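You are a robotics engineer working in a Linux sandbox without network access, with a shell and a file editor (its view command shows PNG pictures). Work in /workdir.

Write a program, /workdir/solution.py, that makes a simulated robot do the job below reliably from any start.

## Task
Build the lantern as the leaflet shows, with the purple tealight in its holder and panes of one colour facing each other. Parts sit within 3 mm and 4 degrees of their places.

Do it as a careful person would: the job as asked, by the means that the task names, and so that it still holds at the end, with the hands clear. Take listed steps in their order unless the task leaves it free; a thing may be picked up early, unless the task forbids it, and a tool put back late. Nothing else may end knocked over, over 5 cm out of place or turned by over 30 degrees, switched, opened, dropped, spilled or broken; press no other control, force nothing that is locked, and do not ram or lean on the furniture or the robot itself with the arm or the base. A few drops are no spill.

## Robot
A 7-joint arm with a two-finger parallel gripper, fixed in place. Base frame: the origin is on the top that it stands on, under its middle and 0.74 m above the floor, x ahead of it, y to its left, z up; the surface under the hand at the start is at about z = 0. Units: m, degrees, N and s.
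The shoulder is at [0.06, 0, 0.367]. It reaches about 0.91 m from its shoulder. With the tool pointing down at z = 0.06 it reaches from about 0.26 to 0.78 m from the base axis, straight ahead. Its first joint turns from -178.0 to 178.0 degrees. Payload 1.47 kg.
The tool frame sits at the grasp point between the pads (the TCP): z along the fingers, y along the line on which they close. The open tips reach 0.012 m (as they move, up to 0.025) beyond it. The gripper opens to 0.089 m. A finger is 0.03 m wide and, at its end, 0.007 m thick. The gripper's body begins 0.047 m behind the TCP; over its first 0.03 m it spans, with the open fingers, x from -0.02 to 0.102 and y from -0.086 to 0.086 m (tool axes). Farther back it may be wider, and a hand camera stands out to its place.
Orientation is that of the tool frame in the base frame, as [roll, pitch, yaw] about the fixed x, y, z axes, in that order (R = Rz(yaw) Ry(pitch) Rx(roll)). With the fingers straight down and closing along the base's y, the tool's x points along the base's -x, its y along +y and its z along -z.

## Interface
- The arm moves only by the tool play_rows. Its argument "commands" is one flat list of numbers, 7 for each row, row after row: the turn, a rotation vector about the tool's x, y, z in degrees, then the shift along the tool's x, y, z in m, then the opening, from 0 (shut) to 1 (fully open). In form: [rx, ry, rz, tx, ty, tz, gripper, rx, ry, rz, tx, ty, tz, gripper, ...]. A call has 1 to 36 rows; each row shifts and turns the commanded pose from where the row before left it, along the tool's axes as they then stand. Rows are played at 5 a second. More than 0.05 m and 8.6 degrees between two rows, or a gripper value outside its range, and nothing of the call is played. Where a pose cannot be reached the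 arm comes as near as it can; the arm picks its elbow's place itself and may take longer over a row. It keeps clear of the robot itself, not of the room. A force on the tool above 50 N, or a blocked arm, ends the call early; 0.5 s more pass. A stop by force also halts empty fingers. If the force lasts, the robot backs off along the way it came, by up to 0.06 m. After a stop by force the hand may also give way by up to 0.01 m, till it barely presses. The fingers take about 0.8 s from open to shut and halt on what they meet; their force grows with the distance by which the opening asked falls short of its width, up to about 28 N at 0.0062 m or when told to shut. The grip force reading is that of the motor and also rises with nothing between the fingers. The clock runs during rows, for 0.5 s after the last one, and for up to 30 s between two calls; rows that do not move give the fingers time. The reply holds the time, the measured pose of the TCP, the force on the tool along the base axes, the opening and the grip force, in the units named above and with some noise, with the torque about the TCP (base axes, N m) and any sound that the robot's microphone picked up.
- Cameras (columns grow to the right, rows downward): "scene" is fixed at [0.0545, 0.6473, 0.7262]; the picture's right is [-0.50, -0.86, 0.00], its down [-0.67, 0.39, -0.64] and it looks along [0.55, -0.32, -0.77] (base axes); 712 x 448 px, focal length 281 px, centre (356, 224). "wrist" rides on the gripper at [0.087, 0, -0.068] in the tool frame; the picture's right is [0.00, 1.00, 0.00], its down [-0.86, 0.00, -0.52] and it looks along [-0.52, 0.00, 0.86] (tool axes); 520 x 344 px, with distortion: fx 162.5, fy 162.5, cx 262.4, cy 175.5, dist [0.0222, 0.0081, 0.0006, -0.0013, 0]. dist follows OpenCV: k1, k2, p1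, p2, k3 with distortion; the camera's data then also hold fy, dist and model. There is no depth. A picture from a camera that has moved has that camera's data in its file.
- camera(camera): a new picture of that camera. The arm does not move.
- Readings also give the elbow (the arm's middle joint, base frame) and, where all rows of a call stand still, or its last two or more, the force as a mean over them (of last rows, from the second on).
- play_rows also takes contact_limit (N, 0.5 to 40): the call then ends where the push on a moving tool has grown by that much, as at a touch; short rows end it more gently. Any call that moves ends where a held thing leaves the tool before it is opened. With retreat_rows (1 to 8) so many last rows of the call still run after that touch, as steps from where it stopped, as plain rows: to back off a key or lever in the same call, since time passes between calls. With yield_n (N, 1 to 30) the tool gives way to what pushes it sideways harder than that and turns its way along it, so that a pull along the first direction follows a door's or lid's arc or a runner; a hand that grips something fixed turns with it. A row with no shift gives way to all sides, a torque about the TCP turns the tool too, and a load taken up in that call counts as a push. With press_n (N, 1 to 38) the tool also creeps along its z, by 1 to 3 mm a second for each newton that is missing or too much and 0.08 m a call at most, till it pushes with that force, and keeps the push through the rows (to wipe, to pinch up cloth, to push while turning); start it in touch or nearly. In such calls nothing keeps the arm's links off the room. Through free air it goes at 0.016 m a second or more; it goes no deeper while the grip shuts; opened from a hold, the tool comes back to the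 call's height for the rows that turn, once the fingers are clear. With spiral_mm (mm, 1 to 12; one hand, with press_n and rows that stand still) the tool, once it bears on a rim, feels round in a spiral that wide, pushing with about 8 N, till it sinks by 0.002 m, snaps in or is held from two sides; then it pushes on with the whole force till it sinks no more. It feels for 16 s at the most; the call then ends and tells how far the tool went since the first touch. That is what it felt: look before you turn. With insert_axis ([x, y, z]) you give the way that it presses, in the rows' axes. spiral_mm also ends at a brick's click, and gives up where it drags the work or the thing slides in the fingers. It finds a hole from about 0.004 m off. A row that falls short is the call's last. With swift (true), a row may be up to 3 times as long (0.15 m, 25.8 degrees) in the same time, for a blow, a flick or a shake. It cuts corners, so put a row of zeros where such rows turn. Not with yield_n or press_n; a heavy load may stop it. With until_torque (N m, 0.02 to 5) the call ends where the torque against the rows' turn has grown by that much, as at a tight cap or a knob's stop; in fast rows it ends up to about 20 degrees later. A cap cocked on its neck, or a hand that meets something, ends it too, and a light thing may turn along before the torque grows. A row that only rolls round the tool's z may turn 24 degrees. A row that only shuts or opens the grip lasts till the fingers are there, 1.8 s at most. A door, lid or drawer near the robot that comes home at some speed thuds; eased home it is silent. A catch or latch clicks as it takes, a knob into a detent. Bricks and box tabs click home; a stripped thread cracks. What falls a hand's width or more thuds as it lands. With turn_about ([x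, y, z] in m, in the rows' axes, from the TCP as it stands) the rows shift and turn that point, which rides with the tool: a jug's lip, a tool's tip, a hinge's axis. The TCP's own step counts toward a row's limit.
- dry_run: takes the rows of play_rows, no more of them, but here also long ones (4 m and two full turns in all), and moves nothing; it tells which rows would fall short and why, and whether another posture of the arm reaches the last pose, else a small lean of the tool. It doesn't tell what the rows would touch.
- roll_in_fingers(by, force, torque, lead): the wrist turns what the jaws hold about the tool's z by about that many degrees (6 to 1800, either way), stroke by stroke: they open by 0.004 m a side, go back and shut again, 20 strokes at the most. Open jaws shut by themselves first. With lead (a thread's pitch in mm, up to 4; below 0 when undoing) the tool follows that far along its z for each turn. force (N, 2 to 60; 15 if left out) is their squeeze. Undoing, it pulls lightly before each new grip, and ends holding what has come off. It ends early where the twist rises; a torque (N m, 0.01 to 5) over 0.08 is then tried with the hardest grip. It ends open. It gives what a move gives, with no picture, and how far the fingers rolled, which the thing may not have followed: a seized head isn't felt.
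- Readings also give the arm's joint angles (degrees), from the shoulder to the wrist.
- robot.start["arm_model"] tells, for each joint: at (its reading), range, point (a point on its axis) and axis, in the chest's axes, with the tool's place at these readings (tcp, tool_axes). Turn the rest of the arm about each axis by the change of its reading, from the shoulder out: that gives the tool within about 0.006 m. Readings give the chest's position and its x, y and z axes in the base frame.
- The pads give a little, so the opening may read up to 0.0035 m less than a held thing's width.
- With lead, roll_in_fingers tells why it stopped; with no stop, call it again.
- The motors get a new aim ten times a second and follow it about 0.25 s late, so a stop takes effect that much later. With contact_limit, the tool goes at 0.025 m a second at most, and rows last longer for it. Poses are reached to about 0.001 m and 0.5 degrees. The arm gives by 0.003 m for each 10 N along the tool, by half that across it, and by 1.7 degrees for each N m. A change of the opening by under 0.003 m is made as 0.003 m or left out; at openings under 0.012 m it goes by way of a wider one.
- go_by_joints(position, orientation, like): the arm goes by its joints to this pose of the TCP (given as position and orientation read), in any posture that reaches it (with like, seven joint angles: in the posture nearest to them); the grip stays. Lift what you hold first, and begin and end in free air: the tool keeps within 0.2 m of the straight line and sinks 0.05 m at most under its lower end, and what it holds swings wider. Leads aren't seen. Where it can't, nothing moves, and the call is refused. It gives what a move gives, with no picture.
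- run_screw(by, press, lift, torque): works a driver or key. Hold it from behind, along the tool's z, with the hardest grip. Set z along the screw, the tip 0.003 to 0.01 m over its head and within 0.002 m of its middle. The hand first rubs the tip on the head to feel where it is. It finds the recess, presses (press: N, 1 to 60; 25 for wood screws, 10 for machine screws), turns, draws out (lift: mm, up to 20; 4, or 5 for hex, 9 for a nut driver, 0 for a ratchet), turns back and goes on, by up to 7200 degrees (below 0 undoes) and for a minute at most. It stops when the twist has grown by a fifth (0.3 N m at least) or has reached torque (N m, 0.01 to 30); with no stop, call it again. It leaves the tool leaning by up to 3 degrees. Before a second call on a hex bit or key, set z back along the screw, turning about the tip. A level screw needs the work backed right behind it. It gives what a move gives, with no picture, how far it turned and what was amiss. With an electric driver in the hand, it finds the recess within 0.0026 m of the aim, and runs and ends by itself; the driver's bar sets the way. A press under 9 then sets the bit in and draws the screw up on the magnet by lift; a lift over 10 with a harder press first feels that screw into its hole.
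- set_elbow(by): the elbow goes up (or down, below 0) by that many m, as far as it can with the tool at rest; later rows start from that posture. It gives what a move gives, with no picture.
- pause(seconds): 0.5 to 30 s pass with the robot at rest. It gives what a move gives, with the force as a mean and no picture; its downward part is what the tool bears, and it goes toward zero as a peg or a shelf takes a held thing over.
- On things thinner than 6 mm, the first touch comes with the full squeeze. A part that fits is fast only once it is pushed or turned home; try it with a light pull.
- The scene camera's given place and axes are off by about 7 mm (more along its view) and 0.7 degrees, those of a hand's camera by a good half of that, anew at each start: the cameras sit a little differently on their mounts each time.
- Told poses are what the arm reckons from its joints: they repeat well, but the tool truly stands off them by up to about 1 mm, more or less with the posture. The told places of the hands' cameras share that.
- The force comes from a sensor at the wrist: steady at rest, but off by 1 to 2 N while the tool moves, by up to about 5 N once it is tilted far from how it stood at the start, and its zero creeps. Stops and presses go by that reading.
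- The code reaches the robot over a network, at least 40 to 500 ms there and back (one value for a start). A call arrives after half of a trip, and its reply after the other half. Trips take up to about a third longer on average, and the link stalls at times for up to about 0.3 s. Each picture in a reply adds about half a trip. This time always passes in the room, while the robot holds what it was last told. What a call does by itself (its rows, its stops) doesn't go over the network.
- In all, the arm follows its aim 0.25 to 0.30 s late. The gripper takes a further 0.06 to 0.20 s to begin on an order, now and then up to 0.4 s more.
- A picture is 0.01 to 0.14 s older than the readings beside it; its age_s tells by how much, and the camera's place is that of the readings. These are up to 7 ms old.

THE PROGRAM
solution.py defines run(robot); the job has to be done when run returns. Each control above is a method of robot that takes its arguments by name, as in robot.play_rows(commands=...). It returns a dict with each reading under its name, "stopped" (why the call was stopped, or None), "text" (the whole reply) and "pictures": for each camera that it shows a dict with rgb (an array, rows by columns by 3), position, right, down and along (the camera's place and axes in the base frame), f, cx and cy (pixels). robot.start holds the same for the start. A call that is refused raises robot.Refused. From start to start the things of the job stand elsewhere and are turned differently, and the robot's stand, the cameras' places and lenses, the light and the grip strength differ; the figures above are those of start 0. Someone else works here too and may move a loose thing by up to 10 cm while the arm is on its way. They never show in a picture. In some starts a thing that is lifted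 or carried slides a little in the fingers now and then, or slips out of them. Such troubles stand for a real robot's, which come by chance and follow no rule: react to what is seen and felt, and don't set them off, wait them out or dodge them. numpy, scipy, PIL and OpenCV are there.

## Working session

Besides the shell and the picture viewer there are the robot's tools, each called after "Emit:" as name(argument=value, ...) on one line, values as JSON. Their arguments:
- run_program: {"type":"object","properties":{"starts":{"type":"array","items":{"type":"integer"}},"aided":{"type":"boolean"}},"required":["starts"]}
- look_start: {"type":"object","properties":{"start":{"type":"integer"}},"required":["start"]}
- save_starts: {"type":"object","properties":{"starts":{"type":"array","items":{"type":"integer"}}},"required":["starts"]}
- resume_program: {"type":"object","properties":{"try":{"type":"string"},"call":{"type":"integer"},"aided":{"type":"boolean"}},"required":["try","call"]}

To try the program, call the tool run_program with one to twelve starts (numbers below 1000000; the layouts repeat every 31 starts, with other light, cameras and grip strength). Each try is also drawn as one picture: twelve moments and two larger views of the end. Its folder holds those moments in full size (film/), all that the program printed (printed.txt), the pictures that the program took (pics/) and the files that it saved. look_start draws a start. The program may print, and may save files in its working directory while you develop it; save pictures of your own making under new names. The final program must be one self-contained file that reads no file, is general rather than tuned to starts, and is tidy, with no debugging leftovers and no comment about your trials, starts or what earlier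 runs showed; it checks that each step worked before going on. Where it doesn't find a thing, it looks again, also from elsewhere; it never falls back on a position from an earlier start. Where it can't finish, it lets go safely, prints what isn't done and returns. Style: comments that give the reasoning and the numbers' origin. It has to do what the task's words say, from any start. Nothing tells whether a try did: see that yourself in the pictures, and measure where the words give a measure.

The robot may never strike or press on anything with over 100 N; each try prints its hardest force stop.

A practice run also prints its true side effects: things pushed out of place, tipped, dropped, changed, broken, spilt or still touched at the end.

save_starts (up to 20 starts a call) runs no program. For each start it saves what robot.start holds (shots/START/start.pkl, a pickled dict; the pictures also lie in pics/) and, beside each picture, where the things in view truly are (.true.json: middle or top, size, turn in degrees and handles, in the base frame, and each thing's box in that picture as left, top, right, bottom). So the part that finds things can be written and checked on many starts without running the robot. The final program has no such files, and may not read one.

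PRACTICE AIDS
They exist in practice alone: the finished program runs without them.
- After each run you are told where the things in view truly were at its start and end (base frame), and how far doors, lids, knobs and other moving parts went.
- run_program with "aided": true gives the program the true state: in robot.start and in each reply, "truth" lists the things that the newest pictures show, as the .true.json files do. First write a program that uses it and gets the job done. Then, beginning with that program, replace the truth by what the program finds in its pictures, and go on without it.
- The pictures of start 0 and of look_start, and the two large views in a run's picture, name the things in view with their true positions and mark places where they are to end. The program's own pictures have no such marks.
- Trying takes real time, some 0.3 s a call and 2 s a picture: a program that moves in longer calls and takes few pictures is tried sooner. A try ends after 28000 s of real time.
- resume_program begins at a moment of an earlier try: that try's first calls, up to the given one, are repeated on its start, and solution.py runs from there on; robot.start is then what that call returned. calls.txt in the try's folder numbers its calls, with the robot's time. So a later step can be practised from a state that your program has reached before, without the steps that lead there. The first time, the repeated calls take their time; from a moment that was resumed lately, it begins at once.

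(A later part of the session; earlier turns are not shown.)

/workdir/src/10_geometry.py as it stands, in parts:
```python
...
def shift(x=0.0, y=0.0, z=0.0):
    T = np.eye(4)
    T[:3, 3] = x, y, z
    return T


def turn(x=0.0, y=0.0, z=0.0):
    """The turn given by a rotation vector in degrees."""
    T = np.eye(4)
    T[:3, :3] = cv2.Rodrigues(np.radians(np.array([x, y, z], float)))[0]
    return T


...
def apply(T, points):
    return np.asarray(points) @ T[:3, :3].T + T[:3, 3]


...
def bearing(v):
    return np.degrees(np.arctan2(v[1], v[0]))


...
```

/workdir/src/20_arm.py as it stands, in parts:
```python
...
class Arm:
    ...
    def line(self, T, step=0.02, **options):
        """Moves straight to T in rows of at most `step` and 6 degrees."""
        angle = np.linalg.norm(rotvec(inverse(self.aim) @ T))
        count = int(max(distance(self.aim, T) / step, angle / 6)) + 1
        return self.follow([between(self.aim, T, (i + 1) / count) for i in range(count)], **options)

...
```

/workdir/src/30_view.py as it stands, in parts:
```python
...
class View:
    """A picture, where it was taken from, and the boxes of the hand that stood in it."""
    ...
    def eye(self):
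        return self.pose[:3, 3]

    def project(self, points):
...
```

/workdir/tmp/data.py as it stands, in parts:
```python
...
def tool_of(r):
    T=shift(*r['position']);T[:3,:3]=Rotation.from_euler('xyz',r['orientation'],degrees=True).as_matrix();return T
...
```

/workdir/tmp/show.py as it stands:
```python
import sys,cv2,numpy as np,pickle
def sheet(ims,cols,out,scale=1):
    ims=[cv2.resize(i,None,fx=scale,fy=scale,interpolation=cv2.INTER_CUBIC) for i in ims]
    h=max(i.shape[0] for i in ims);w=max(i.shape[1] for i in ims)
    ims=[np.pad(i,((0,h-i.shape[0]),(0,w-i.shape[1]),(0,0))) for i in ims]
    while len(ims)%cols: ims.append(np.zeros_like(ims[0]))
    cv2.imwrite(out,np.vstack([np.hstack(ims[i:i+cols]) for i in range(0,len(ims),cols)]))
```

View /workdir/tmp/a.png

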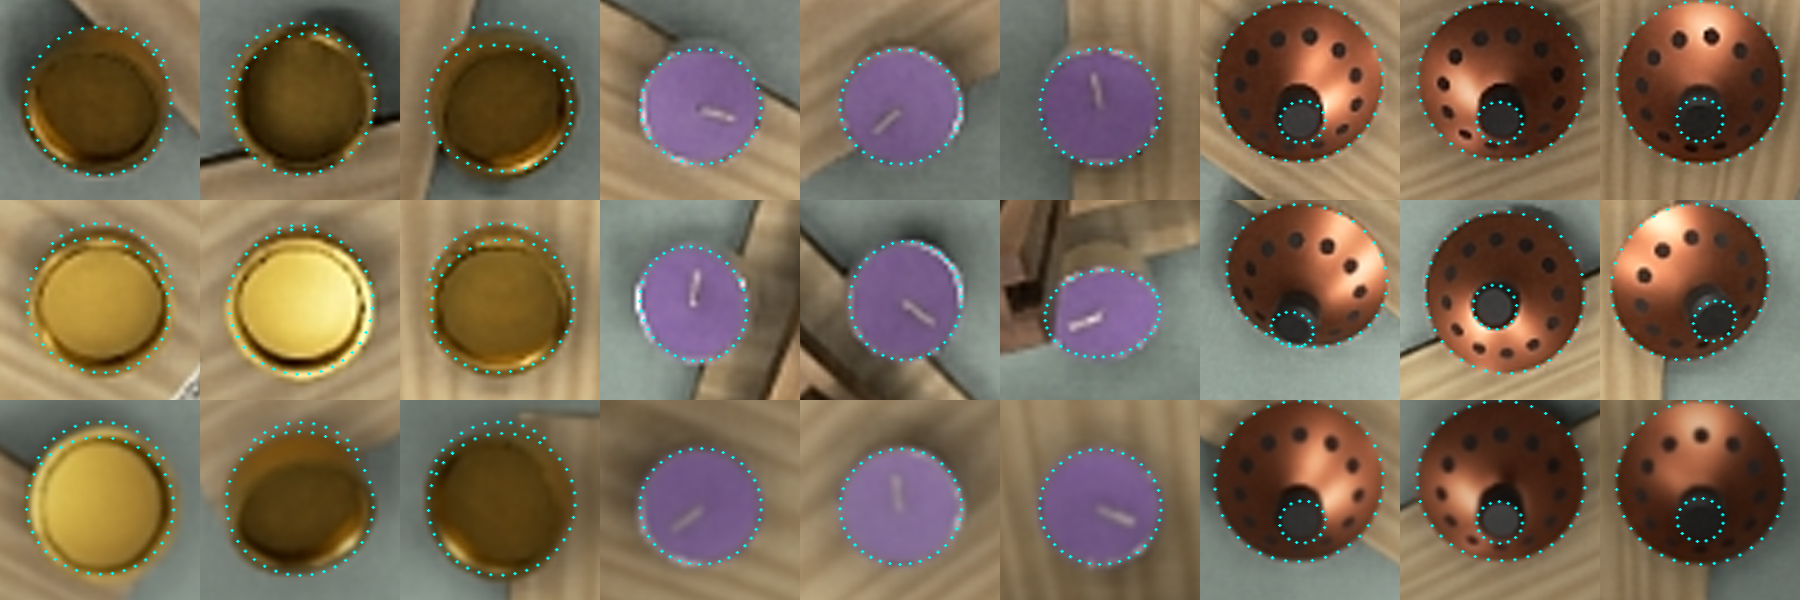

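```bash
cd /workdir; cat > tmp/f2.py <<'E'
from data import *
L=pickle.load(open('runs/004_start1/log.pkl','rb'))
m=np.load('tmp/m4.npy');err=np.r_[m[:3],np.degrees(m[3:6])]
V=[View(l[1]['pictures']['wrist'],tool_of(l[2]),0.089,err) for l in L]
def ortho(v,T,half,res,gain=1,step=0.002):
    g=np.arange(-half,half+res/2,res); X,Y=np.meshgrid(g,-g)
    uv=v.project(apply(T,np.stack([X,Y,0*X],-1))).astype(np.float32)
    im=np.clip(cv2.remap(v.rgb,uv[...,0],uv[...,1],cv2.INTER_CUBIC)[:,:,::-1]*gain,0,255).astype(np.uint8).copy()
    c=len(g)//2
    for k in np.arange(-half,half+1e-9,step):
        a=int(round((k+half)/res)); s=7 if abs(k/0.01-round(k/0.01))<1e-6 else 3
        cv2.line(im,(a,c-s),(a,c+s),(255,255,0));cv2.line(im,(c-s,a),(c+s,a),(255,255,0))
    return im
if __name__=='__main__':
    ims=[]
    for i in (13,9):
        d=np.array([0.665,0.22,0.016])-V[i].eye;print(d,np.degrees(np.arctan2(np.hypot(*d[:2]),-d[2])))
        for z in (0.023,0.011): ims.append(ortho(V[i],shift(0.665,0.22,z)@turn(z=bearing(d)-90),0.03,0.00014))
    d=np.array([0.636,0.326,0.03])-V[12].eye;print(d)
    ims.append(ortho(V[12],shift(0.636,0.326,0.009)@turn(z=bearing(d)-90)@turn(x=90)@shift(y=0.02),0.06,0.00028))
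    for s in (3,11):
        S=pickle.load(open(f'shots/{s}/start.pkl','rb'));v=View(S['pictures']['scene'],np.eye(4),0.089,np.zeros(6))
        c={3:(0.717,0.26,0.009),11:(0.686,-0.293,0.009)}[s];d=np.array(c)-v.eye;print(d)
        ims.append(ortho(v,shift(*c)@turn(z=bearing(d)-90)@turn(x=90)@shift(y=0.02),0.06,0.00028))
    d=np.array([0.192,-0.098,0.03])-V[21].eye;print(d)
    ims.append(ortho(V[21],shift(0.192,-0.098,0.009)@turn(z=47),0.09,0.00042,1.5,0.01))
    sheet(ims,4,'tmp/a.png')
E
python3 tmp/f2.py
```

```text
[-0.01 -0.02 -0.1 ] 12.233215465792082
[ 0.03  0.14 -0.18] 38.93103780156158
[-0.08  0.05 -0.11]
[ 0.67 -0.38 -0.56]
[ 0.29 -0.94 -0.56]
[-0.05 -0.05 -0.19]
```

View /workdir/tmp/a.png

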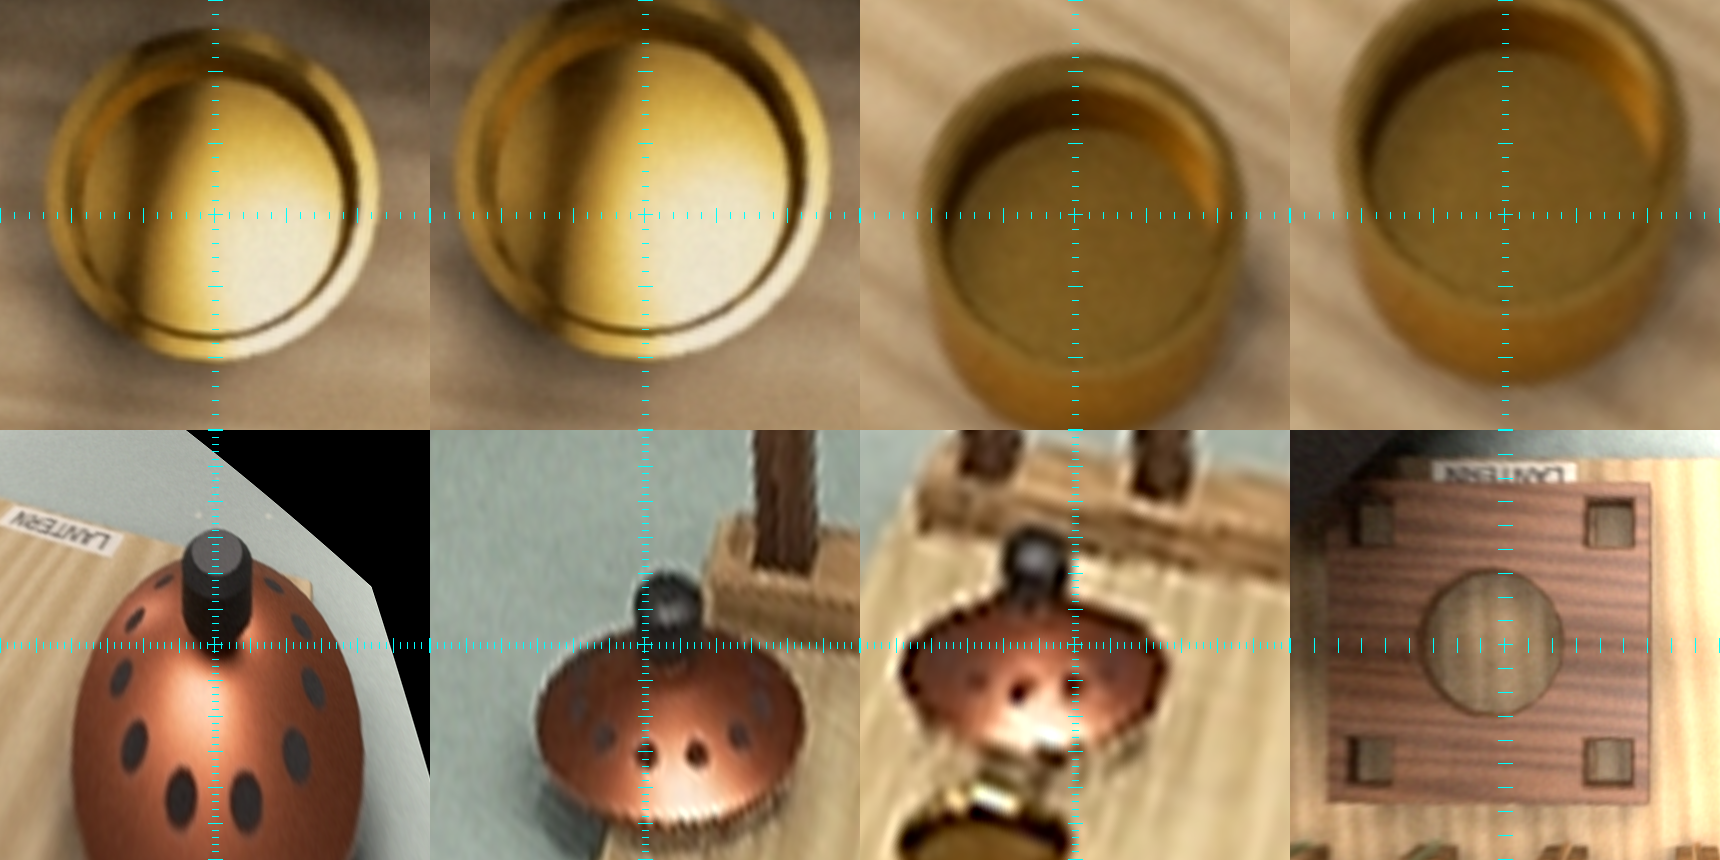

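```bash
cd /workdir && ls -la . src tmp runs | head -100 && cat src/10_geometry.py src/20_arm.py
```

```text
.:
total 56
drwxr-xr-x  8 agent agent  4096 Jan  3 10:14 .
drwxr-xr-x 22 root  root   4096 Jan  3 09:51 ..
-rw-r--r--  1 agent agent  2557 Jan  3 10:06 lib0.py
drwxr-xr-x  2 agent agent  4096 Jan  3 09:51 pics
drwxr-xr-x 16 agent agent  4096 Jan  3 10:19 runs
drwxr-xr-x 18 agent agent  4096 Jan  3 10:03 shots
-rw-r--r--  1 agent agent 17274 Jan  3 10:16 solution.py
drwxr-xr-x  2 agent agent  4096 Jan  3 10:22 src
drwxr-xr-x  3 agent agent  4096 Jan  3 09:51 start0
drwxr-xr-x  2 agent agent  4096 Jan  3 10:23 tmp

runs:
total 64
drwxr-xr-x 16 agent agent 4096 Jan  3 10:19 .
drwxr-xr-x  8 agent agent 4096 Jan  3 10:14 ..
drwxr-xr-x  3 agent agent 4096 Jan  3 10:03 002_start1
drwxr-xr-x  4 agent agent 4096 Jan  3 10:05 003_start1
drwxr-xr-x  4 agent agent 4096 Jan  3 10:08 004_start1
drwxr-xr-x  4 agent agent 4096 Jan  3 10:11 005_start1
drwxr-xr-x  4 agent agent 4096 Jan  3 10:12 006_start1
drwxr-xr-x  4 agent agent 4096 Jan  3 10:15 007_start1
drwxr-xr-x  4 agent agent 4096 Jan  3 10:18 008_start0
drwxr-xr-x  4 agent agent 4096 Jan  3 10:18 008_start12
drwxr-xr-x  4 agent agent 4096 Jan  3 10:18 008_start2
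drwxr-xr-x  4 agent agent 4096 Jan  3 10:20 009_start10
drwxr-xr-x  4 agent agent 4096 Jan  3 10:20 009_start15
drwxr-xr-x  4 agent agent 4096 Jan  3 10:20 009_start4
drwxr-xr-x  4 agent agent 4096 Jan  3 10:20 009_start5
drwxr-xr-x  4 agent agent 4096 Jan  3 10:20 009_start9

src:
total 32
drwxr-xr-x 2 agent agent 4096 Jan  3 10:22 .
drwxr-xr-x 8 agent agent 4096 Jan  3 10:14 ..
-rw-r--r-- 1 agent agent 3756 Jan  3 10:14 10_geometry.py
-rw-r--r-- 1 agent agent 7012 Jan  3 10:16 20_arm.py
-rw-r--r-- 1 agent agent 7565 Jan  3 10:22 30_view.py
-rw-r--r-- 1 agent agent 2353 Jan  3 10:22 40_parts.py

tmp:
total 19356
drwxr-xr-x 2 agent agent    4096 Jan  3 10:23 .
drwxr-xr-x 8 agent agent    4096 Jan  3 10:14 ..
-rw-r--r-- 1 agent agent 1515457 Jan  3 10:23 a.png
-rw-r--r-- 1 agent agent 2939042 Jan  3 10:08 b.png
-rw-r--r-- 1 agent agent 3103162 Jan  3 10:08 c.png
-rw-r--r-- 1 agent agent    2165 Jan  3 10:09 cal1.py
-rw-r--r-- 1 agent agent    3861 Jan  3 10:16 col.py
-rw-r--r-- 1 agent agent    8101 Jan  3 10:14 core.py
-rw-r--r-- 1 agent agent    2105 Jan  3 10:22 data.py
-rw-r--r-- 1 agent agent    1565 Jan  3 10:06 ex1.py
-rw-r--r-- 1 agent agent    1505 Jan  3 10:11 ex2.py
-rw-r--r-- 1 agent agent    1051 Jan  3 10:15 ex3.py
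-rw-r--r-- 1 agent agent    1052 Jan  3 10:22 f1.py
-rw-r--r-- 1 agent agent    1673 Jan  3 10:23 f2.py
-rw-r--r-- 1 agent agent     737 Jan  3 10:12 h1.py
-rw-r--r-- 1 agent agent     968 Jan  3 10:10 k1.py
-rw-r--r-- 1 agent agent     696 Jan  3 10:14 k2.py
-rw-r--r-- 1 agent agent 3891039 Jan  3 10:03 m0.png
-rw-r--r-- 1 agent agent 3991980 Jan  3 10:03 m1.png
-rw-r--r-- 1 agent agent     224 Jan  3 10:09 m4.npy
-rw-r--r-- 1 agent agent    1221 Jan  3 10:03 mont.py
-rw-r--r-- 1 agent agent     506 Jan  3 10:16 rec.py
-rw-r--r-- 1 agent agent     448 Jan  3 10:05 show.py
-rw-r--r-- 1 agent agent     790 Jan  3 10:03 tr.py
-rw-r--r-- 1 agent agent    2340 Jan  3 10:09 vis0.py
-rw-r--r-- 1 agent agent 2137896 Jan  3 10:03 w0.png
-rw-r--r-- 1 agent agent 2148993 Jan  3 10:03 w1.png
import itertools

import cv2
import numpy as np
from scipy import ndimage
from scipy.spatial.transform import Rotation

MM = 0.001


class Trouble(Exception):
    """A step did not work; the message says what was seen or felt."""


# --------------------------------------------------------------------------
# Poses (4 x 4 matrices, metres and degrees) and boxes
# --------------------------------------------------------------------------

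def shift(x=0.0, y=0.0, z=0.0):
    T = np.eye(4)
    T[:3, 3] = x, y, z
    return T


def turn(x=0.0, y=0.0, z=0.0):
    """The turn given by a rotation vector in degrees."""
    T = np.eye(4)
    T[:3, :3] = cv2.Rodrigues(np.radians(np.array([x, y, z], float)))[0]
    return T


def nudge(v):
    """A shift v[:3] and a turn v[3:] as one pose."""
    return shift(*v[:3]) @ turn(*v[3:6])


def inverse(T):
    return np.linalg.inv(T)


def apply(T, points):
    return np.asarray(points) @ T[:3, :3].T + T[:3, 3]


def rotvec(T):
    return Rotation.from_matrix(T[:3, :3]).as_rotvec(degrees=True)


def wrap(angle, period=360.0):
    return (angle + period / 2) % period - period / 2


def unit(angle):
    return np.array([np.cos(np.radians(angle)), np.sin(np.radians(angle)), 0.0])


def bearing(v):
    return np.degrees(np.arctan2(v[1], v[0]))


def lean(T):
    """The angle between a pose's z axis and the vertical."""
    return np.degrees(np.arccos(np.clip(T[2, 2], -1, 1)))


def distance(A, B):
    return np.linalg.norm(A[:3, 3] - B[:3, 3])


def between(A, B, share):
    """The pose that lies this share of the way from A to B."""
    step = shift(*(share * (B - A)[:3, 3]))
    return step @ A @ turn(*(share * rotvec(inverse(A) @ B)))


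def hand_down(heading, pitch=0.0):
    """Fingers down with the camera toward `heading`; pitch swings them toward the camera."""
    return turn(z=heading) @ turn(x=180) @ turn(y=pitch)


def box(x, y, z):
    """A box from its spans, as the matrix that maps the cube [-1, 1] onto it."""
    spans = np.array([x, y, z], float)
    return shift(*spans.mean(1)) @ np.diag([*np.ptp(spans, axis=1) / 2, 1.0])


def disc(radius, z):
    """Four boxes that together make the octagon round a disc."""
    side = radius * np.tan(np.pi / 8)
    return [turn(z=a) @ box((-radius, radius), (-side, side), z) for a in (0, 45, 90, 135)]


def clearance(boxes_a, boxes_b):
    """The least gap between two sets of boxes (separating axes; below 0 they overlap)."""
    A, B = np.asarray(boxes_a).reshape(-1, 4, 4), np.asarray(boxes_b).reshape(-1, 4, 4)
    apart = B[None, :, :3, 3] - A[:, None, :3, 3]
    reach = np.abs(A[:, None, :3, :3]).sum(3) + np.abs(B[None, :, :3, :3]).sum(3)
    i, j = np.nonzero((np.abs(apart) - reach).max(2) < 0.03)
    if len(i) == 0:
        return 0.03
    a, b = A[i, :3, :3].transpose(0, 2, 1), B[j, :3, :3].transpose(0, 2, 1)
    axes = np.concatenate([a, b, np.cross(a[:, :, None], b[:, None]).reshape(-1, 9, 3)], 1)
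    axes = axes / (np.linalg.norm(axes, axis=2, keepdims=True) + 1e-15)
    width = np.abs(axes @ np.concatenate([a, b], 1).transpose(0, 2, 1)).sum(2)
    gaps = np.abs(axes @ apart[i, j][:, :, None])[..., 0] - width
    return min(0.03, np.where(width > 1e-6, gaps, -1).max(1).min())


def hidden(eye, points, boxes):
    """Which of the points lie behind one of the boxes, seen from `eye`."""
    if len(boxes) == 0:
        return np.zeros(len(points), bool)
    M = np.linalg.inv(np.asarray(boxes))
    start = (M[:, :3, :3] @ eye + M[:, :3, 3])[:, None]
    ray = (points - eye) @ M[:, :3, :3].transpose(0, 2, 1) + 1e-12
    t0, t1 = (-1 - start) / ray, (1 - start) / ray
    enter, leave = np.minimum(t0, t1).max(2), np.maximum(t0, t1).min(2)
    return ((enter < leave) & (enter > 0) & (enter < 0.985)).any(0)


# --------------------------------------------------------------------------
# The robot
# --------------------------------------------------------------------------

FULL_GAP = 0.089

# The plate that carries the arm and the scene camera's pole, measured in the scene pictures.
PEDESTAL = [box((-0.145, 0.14), (-0.142, 0.22), (0.062, 0.102)),
            box((-0.01, 0.13), (-0.07, 0.07), (0.1, 0.45)),
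            box((-0.15, -0.07), (0.12, 0.2), (0.1, 0.9))]


def fingertip(gap):
    """How far the tips reach beyond the TCP: they swing on 55 mm links, from 12 to 25 mm."""
    sideways = 0.0355 - (FULL_GAP - gap) / 2
    return np.sqrt(0.055 ** 2 - sideways ** 2) - 0.030


def hand_boxes(gap):
    """The hand's outline in the tool frame, from its data sheet and from side views of it."""
    tip, inner = fingertip(gap), gap / 2
    knuckle = 0.088 - 0.4 * (FULL_GAP - gap)
    finger = [box((-0.0155, 0.0155), (inner, inner + 0.007), (tip - 0.015, tip)),
              box((-0.017, 0.017), (inner, inner + 0.015), (tip - 0.05, tip - 0.015)),
              box((-0.018, 0.018), (inner, knuckle), (-0.095, tip - 0.046))]
    return np.array(finger + [turn(z=180) @ b for b in finger] + [
        box((-0.024, 0.024), (-0.053, 0.053), (-0.08, -0.047)),      # body, front
        box((-0.034, 0.034), (-0.053, 0.053), (-0.13, -0.08)),       # body, back
        box((-0.04, 0.04), (-0.055, 0.055), (-0.3, -0.13)),          # flange and wrist
        box((-0.056, -0.03), (-0.017, 0.017), (-0.135, -0.078)),     # block behind the body
        box((0.03, 0.108), (-0.025, 0.025), (-0.135, -0.052))])      # camera and its strut


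class Kinematics:
    """Joint angles for a tool pose, so that a move is known to be possible before it starts."""

    def __init__(self, start):
        model = start["arm_model"]
        self.at = np.array(model["at"])
        self.points = np.array(model["point"]) + start["chest position"]
        self.axes = np.array(model["axis"])
        self.limits = np.array(model["range"])
        self.tool = shift(*(np.array(model["tcp"]) + start["chest position"]))
        self.tool[:3, :3] = Rotation.from_matrix(np.transpose(model["tool_axes"])).as_matrix()
        self.shoulder = self.points[0]
        self.limits += 6.0, -6.0
        # The elbow is straight at 23 degrees, where the arm follows its rows badly; it has to
        # fold almost to its stop for things beside the pedestal.
        self.limits[3] = 44.0, self.limits[3, 1] + 4.0

    def azimuth(self, point):
        return bearing(np.asarray(point) - self.shoulder)

    def forward(self, joints):
        """The tool's pose and its Jacobian (per radian)."""
        turns = Rotation.from_rotvec(self.axes * np.radians(joints - self.at)[:, None]).as_matrix()
        R, p, points, axes = np.eye(3), np.zeros(3), [], []
        for point, axis, step in zip(self.points, self.axes, turns):
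            points.append(R @ point + p)
            axes.append(R @ axis)
            R = R @ step
            p = points[-1] - R @ point
        T = shift(*p)
        T[:3, :3] = R
        T = T @ self.tool
        return T, np.vstack([np.cross(axes, T[:3, 3] - np.array(points)).T, np.transpose(axes)])

    def solve(self, T, seed=None):
        """Joint angles with the elbow up that keep clear of their limits, or None."""
        if seed is None:
            azimuth = self.azimuth(T[:3, 3] - 0.25 * T[:3, 2])
            seed = [azimuth, 10, 0, 115, 0, 55, wrap(azimuth - bearing(T[:3, 1]) - 90)]
        joints = np.array(seed, float)
        upright = np.array([0, 0, 1, 0, 1, 0, 0])     # joints 3 and 5 swing the elbow sideways
        for n in range(40):
            now, J = self.forward(joints)
            twist = cv2.Rodrigues(T[:3, :3] @ now[:3, :3].T)[0][:, 0]
            error = np.r_[T[:3, 3] - now[:3, 3], 0.3 * twist]
            if np.linalg.norm(error) < 3e-4:
                break
            J[3:] *= 0.3
            pseudo = J.T @ np.linalg.inv(J @ J.T + 1e-4 * np.eye(6))
            wish = -0.5 * upright * np.radians(joints) * (n < 8)
            step = np.degrees(pseudo @ (error - J @ wish) + wish)
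            joints += step * min(1.0, 25 / (np.abs(step).max() + 1e-9))
        else:
            return None
        joints[6] = wrap(joints[6])
        inside = (joints > self.limits[:, 0]).all() and (joints < self.limits[:, 1]).all()
        return joints if inside and abs(joints[2]) < 70 and abs(joints[4]) < 100 else None


class Arm:
    """Moves to absolute poses, by way of the robot's relative rows."""

    def __init__(self, robot):
        self.robot = robot
        self.kinematics = Kinematics(robot.start)
        self.reading = robot.start
        self.aim = self.pose
        self.opening = 1.0

    @property
    def pose(self):
        T = shift(*self.reading["position"])
        T[:3, :3] = Rotation.from_euler("xyz", self.reading["orientation"], degrees=True).as_matrix()
        return T

    @property
    def gap(self):
        return self.reading["finger_gap"]

    @property
    def joints(self):
        return np.array(self.reading["joint angles"])

    def follow(self, poses, **options):
        """Plays one row for each pose. Returns why the robot stopped, or None."""
        rows = []
        for before, after in zip([self.aim] + poses, poses):
            step = inverse(before) @ after
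            rows.append([*rotvec(step), *step[:3, 3], self.opening])
        for first in range(0, len(rows), 36):
            commands = [float(v) for row in rows[first:first + 36] for v in row]
            self.reading = self.robot.play_rows(commands=commands, **options)
            self.aim = poses[min(first + 36, len(rows)) - 1]
            stopped = self.reading["stopped"]
            if not stopped and "out of reach" in self.reading["text"]:
                stopped = "out of reach"
            if stopped:
                self.aim = self.pose
                return stopped
        return None

    def line(self, T, step=0.02, **options):
        """Moves straight to T in rows of at most `step` and 6 degrees."""
        angle = np.linalg.norm(rotvec(inverse(self.aim) @ T))
        count = int(max(distance(self.aim, T) / step, angle / 6)) + 1
        return self.follow([between(self.aim, T, (i + 1) / count) for i in range(count)], **options)

    def settle(self, T, point=(0, 0, 0), tolerance=0.35 * MM):
        """Nudges the tool until the readings put `point` of its frame over its place at T.

        The joints stick and then jump by about 0.5 mm, so only half of the error is taken out
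        at a time.
        """
        for _ in range(8):
            error = apply(self.pose, point) - apply(T, point)
            if np.linalg.norm(error[:2]) < tolerance and abs(error[2]) < 2 * tolerance:
                break
            self.aim = between(T, self.pose, 0.5)
            self.line(T, step=0.004)

    def grip(self, gap):
        self.opening = float(np.clip(gap / FULL_GAP, 0, 1))
        return self.follow([self.aim] * 2)
```

```bash
cd /workdir && cat src/30_view.py src/40_parts.py
```

```text
# --------------------------------------------------------------------------
# Pictures, and fitting a part's edges to them
# --------------------------------------------------------------------------

def camera_pose(picture):
    T = shift(*picture["position"])
    axes = np.column_stack([picture["right"], picture["down"], picture["along"]])
    T[:3, :3] = Rotation.from_matrix(axes).as_matrix()
    return T


class View:
    """A picture, where it was taken from, and the boxes of the hand that stood in it."""

    def __init__(self, picture, tool, gap, mount_error):
        self.rgb = picture["rgb"].astype(np.float32)
        self.told = camera_pose(picture)
        self.tool = tool
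        self.hand = tool @ hand_boxes(gap)[:-1]
        self.mount_error = mount_error      # shared by all views of one camera
        self.focal = np.array([picture["f"], picture.get("fy", picture["f"])])
        self.centre = np.array([picture["cx"], picture["cy"]])
        self.distortion = np.array(picture.get("dist", np.zeros(5)), float)

    @property
    def pose(self):
        return self.told @ nudge(self.mount_error)

    @property
    def eye(self):
        return self.pose[:3, 3]

    def project(self, points):
        T = self.pose
        local = (np.asarray(points) - T[:3, 3]) @ T[:3, :3]
        depth = np.maximum(local[..., 2], 1e-3)
        x, y = local[..., 0] / depth, local[..., 1] / depth
        k1, k2, p1, p2, k3 = self.distortion
        r = np.minimum(x * x + y * y, 6.0)      # beyond the corners the lens model folds back
        radial = 1 + r * (k1 + r * (k2 + r * k3))
        bent = np.stack([x * radial + 2 * p1 * x * y + p2 * (r + 2 * x * x),
                         y * radial + 2 * p2 * x * y + p1 * (r + 2 * y * y)], -1)
        return bent * self.focal + self.centre

    def sees(self, points, boxes=()):
        """Which points are in the picture and behind neither the hand nor the boxes."""
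        pixels = self.project(points)
        inside = ((pixels > 4) & (pixels < np.array(self.rgb.shape[1::-1]) - 5)).all(1)
        return inside & ~hidden(self.eye, points, [*self.hand, *boxes])


def box_edges(body, eye, spacing, keep=0.9):
    """Points on the edges of a box that show from `eye`: rows of [point, tangent, outward].

    `outward` points off the box along its outline, and is zero on a crease between two faces.
    """
    local = apply(inverse(body), eye)
    half = np.linalg.norm(body[:3, :3], axis=0)
    axes = body[:3, :3] / half
    rows = []
    for along in range(3):
        i, j = (along + 1) % 3, (along + 2) % 3
        count = int(2 * keep * half[along] / spacing)
        for si, sj in itertools.product((-1, 1), repeat=2):
            front_i, front_j = si * local[i] > 1, sj * local[j] > 1
            if count == 0 or not (front_i or front_j):
                continue
            points = np.zeros((count + 1, 3))
            points[:, along], points[:, i], points[:, j] = np.linspace(-keep, keep, count + 1), si, sj
            outward = sj * axes[:, j] * (not front_j) + si * axes[:, i] * (not front_i)
            rows.append(np.c_[apply(body, points), np.tile([*axes[:, along], *outward], (count + 1, 1))])
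    return np.vstack(rows)


def ring_edges(radius, z, eye=None, side=0, count=36, outward=1.0):
    """Points on a circle, all of it or its half toward (side 1) or away from (side -1) `eye`."""
    angle = np.linspace(0, 2 * np.pi, count, endpoint=False)
    radial = np.c_[np.cos(angle), np.sin(angle), 0 * angle]
    rows = np.c_[radius * radial + (0, 0, z), np.cross((0, 0, 1), radial), outward * radial]
    return rows[side * (radial @ eye - radius) > 0.02] if side else rows


def find_edges(view, T, rows, tone, reach):
    """Looks across each model edge, `reach` pixels either way, for the edge in the picture.

    Returns the pixels found, the directions looked along, and a weight (0 where none is).
    `tone` is a mix of red, green and blue that is higher on the part than beside it.
    """
    world = apply(T, rows[:, :3])
    pixels = view.project(world)
    along, outward = (view.project(world + 1e-4 * rows[:, k:k + 3] @ T[:3, :3].T) - pixels
                      for k in (3, 6))
    normal = along[:, ::-1] * (1, -1) / (np.linalg.norm(along, axis=1, keepdims=True) + 1e-12)
    normal *= np.where((normal * outward).sum(1) < 0, -1, 1)[:, None]
    offsets = np.arange(-reach - 0.75, reach + 0.8, 0.25)
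    grid = (pixels[:, None] + offsets[:, None] * normal[:, None]).astype(np.float32)
    profile = cv2.remap(view.rgb, grid[..., 0], grid[..., 1], cv2.INTER_CUBIC)
    drop, offsets = profile[:, :-4] - profile[:, 4:], offsets[2:-2]
    strength = np.linalg.norm(drop, axis=2)
    if tone is not None:
        outline = rows[:, 6:].any(1)
        strength[outline] = drop[outline] @ tone / np.linalg.norm(tone)
    before, middle, after = strength[:, :-2], strength[:, 1:-1], strength[:, 2:]
    # Grain gives steps of about 3 grey levels a pixel; a real edge has 5 or more.
    peaks = np.where((middle >= before) & (middle > after) & (middle > 5), middle, 0)
    best = np.argmax(np.sqrt(peaks) * np.exp(-0.5 * (offsets[1:-1] / reach) ** 2), 1)
    a, b, c, peak = (v[np.arange(len(rows)), best] for v in (before, middle, after, peaks))
    offset = offsets[1:-1][best] + 0.125 * np.clip((a - c) / np.minimum(a - 2 * b + c, -1e-6), -1, 1)
    return pixels + offset[:, None] * normal, normal, np.minimum(peak / 15, 1)


def solve_robustly(residuals, x, spread, scale):
    """A few Gauss-Newton steps with Cauchy weights, and a pull toward x = 0 by `spread`."""
    for _ in range(3):
        errors, weights = residuals(x)
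        J = np.column_stack([(residuals(x + d)[0] - errors) * 100 for d in np.diag(spread) / 100])
        weights = weights / (1 + (errors / scale) ** 2)
        H = J.T @ (J * weights[:, None]) + np.eye(len(x))
        x = x - spread * np.linalg.solve(H, J.T @ (weights * errors) + x / spread)
    return x


def fit(kind, guess, views, spread, others=(), reaches=(5, 3, 2, 1.5), mount_spread=None):
    """Fits a part's pose to its edges in the views; returns it and the share of edges found.

    `spread` tells how far the guess may be off along and about the part's own axes (m and
    degrees), `others` are boxes that may hide it. With `mount_spread`, the error of the
    camera's told place is fitted too, and kept.
    """
    spread = np.r_[spread, mount_spread] if mount_spread else np.array(spread, float)
    mount_error = views[0].mount_error
    x = np.r_[np.zeros(6), mount_error][:len(spread)]

    def placed(x):
        if mount_spread:
            mount_error[:] = x[6:]
        return guess @ shift(z=kind.middle) @ nudge(x) @ shift(z=-kind.middle)

    def residuals(x):
        T = placed(x)
        errors = [((view.project(apply(T, points)) - pixels) * normal).sum(1)
                  for view, points, pixels, normal, _ in found]
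        return np.concatenate(errors), np.concatenate([f[4] for f in found])

    for reach in reaches:
        T, found = placed(x), []
        for view in views:
            rows = kind.edges(apply(inverse(T), view.eye))
            rows = rows[view.sees(apply(T, rows[:, :3]), others)]
            if len(rows):
                found.append((view, rows[:, :3], *find_edges(view, T, rows, kind.tone, reach)))
        if sum(len(f[1]) for f in found) < 12:
            return guess, 0.0
        x = solve_robustly(residuals, x, spread, reach / 4)
    errors, weights = residuals(x)
    return placed(x), float(np.mean((np.abs(errors) < 0.7) & (weights > 0)))


# --------------------------------------------------------------------------
# The kit. Sizes were measured in close-ups; each part's origin is the middle of its underside.
# --------------------------------------------------------------------------

DARK = np.array([-1.0, -1.0, -1.0])
CORNER = 0.046          # the posts stand this far from the lantern's middle, both ways


class Kind:
    tone = None

    @property
    def middle(self):
        return self.height / 2


class Base(Kind):
    name, height, tone = "base", 0.026, DARK
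    boxes = [box((-0.063, 0.063), (-0.063, 0.063), (0, 0.026))]

    def edges(self, eye):
        return box_edges(self.boxes[0], eye, 0.006)


class Holder(Kind):
    name, height, radius = "holder", 0.014, 0.023
    boxes = disc(radius, (0, height))

    def edges(self, eye):
        return np.vstack([ring_edges(self.radius, self.height), ring_edges(self.radius, 0, eye, 1)])


class Tealight(Kind):
    name, height, radius, tone = "tealight", 0.015, 0.019, np.array([0.3, -1.0, 0.7])
    boxes = disc(radius, (0, height))

    def edges(self, eye):
        return ring_edges(0.0185, self.height)


class Post(Kind):
    name, height, tone = "post", 0.13, DARK
    boxes = [box((-0.008, 0.008), (-0.008, 0.008), (0, 0.13))]

    def edges(self, eye):
        return box_edges(self.boxes[0], eye, 0.003)


class Pane(Kind):
    height = 0.105
    boxes = [box((-0.042, 0.042), (-0.0015, 0.0015), (0, 0.105))]

    def __init__(self, colour, tone):
        self.name, self.tone = colour + " pane", np.array(tone)

    def edges(self, eye):
        rows = box_edges(self.boxes[0], eye, 0.004)
        return rows[rows[:, 6:].any(1)]


class Frame(Kind):
    name, height, tone = "top frame", 0.011, DARK
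    boxes = [box((-0.062, 0.062), (-0.062, 0.062), (0, 0.011))]

    def edges(self, eye):
        return np.vstack([box_edges(self.boxes[0], eye, 0.006), ring_edges(0.028, 0.011, outward=0)])


class Cap(Kind):
    name, height = "cap", 0.045
    boxes = disc(0.038, (0, 0.024)) + disc(0.009, (0.024, 0.045))

    def edges(self, eye):
        return np.vstack([ring_edges(0.038, 0.008), ring_edges(0.009, 0.045, count=16)])


BASE, HOLDER, TEALIGHT, POST, FRAME, CAP = Base(), Holder(), Tealight(), Post(), Frame(), Cap()
ORANGE, GREEN = Pane("orange", (1.0, 0.0, -1.0)), Pane("green", (-1.0, 1.0, 0.0))
```

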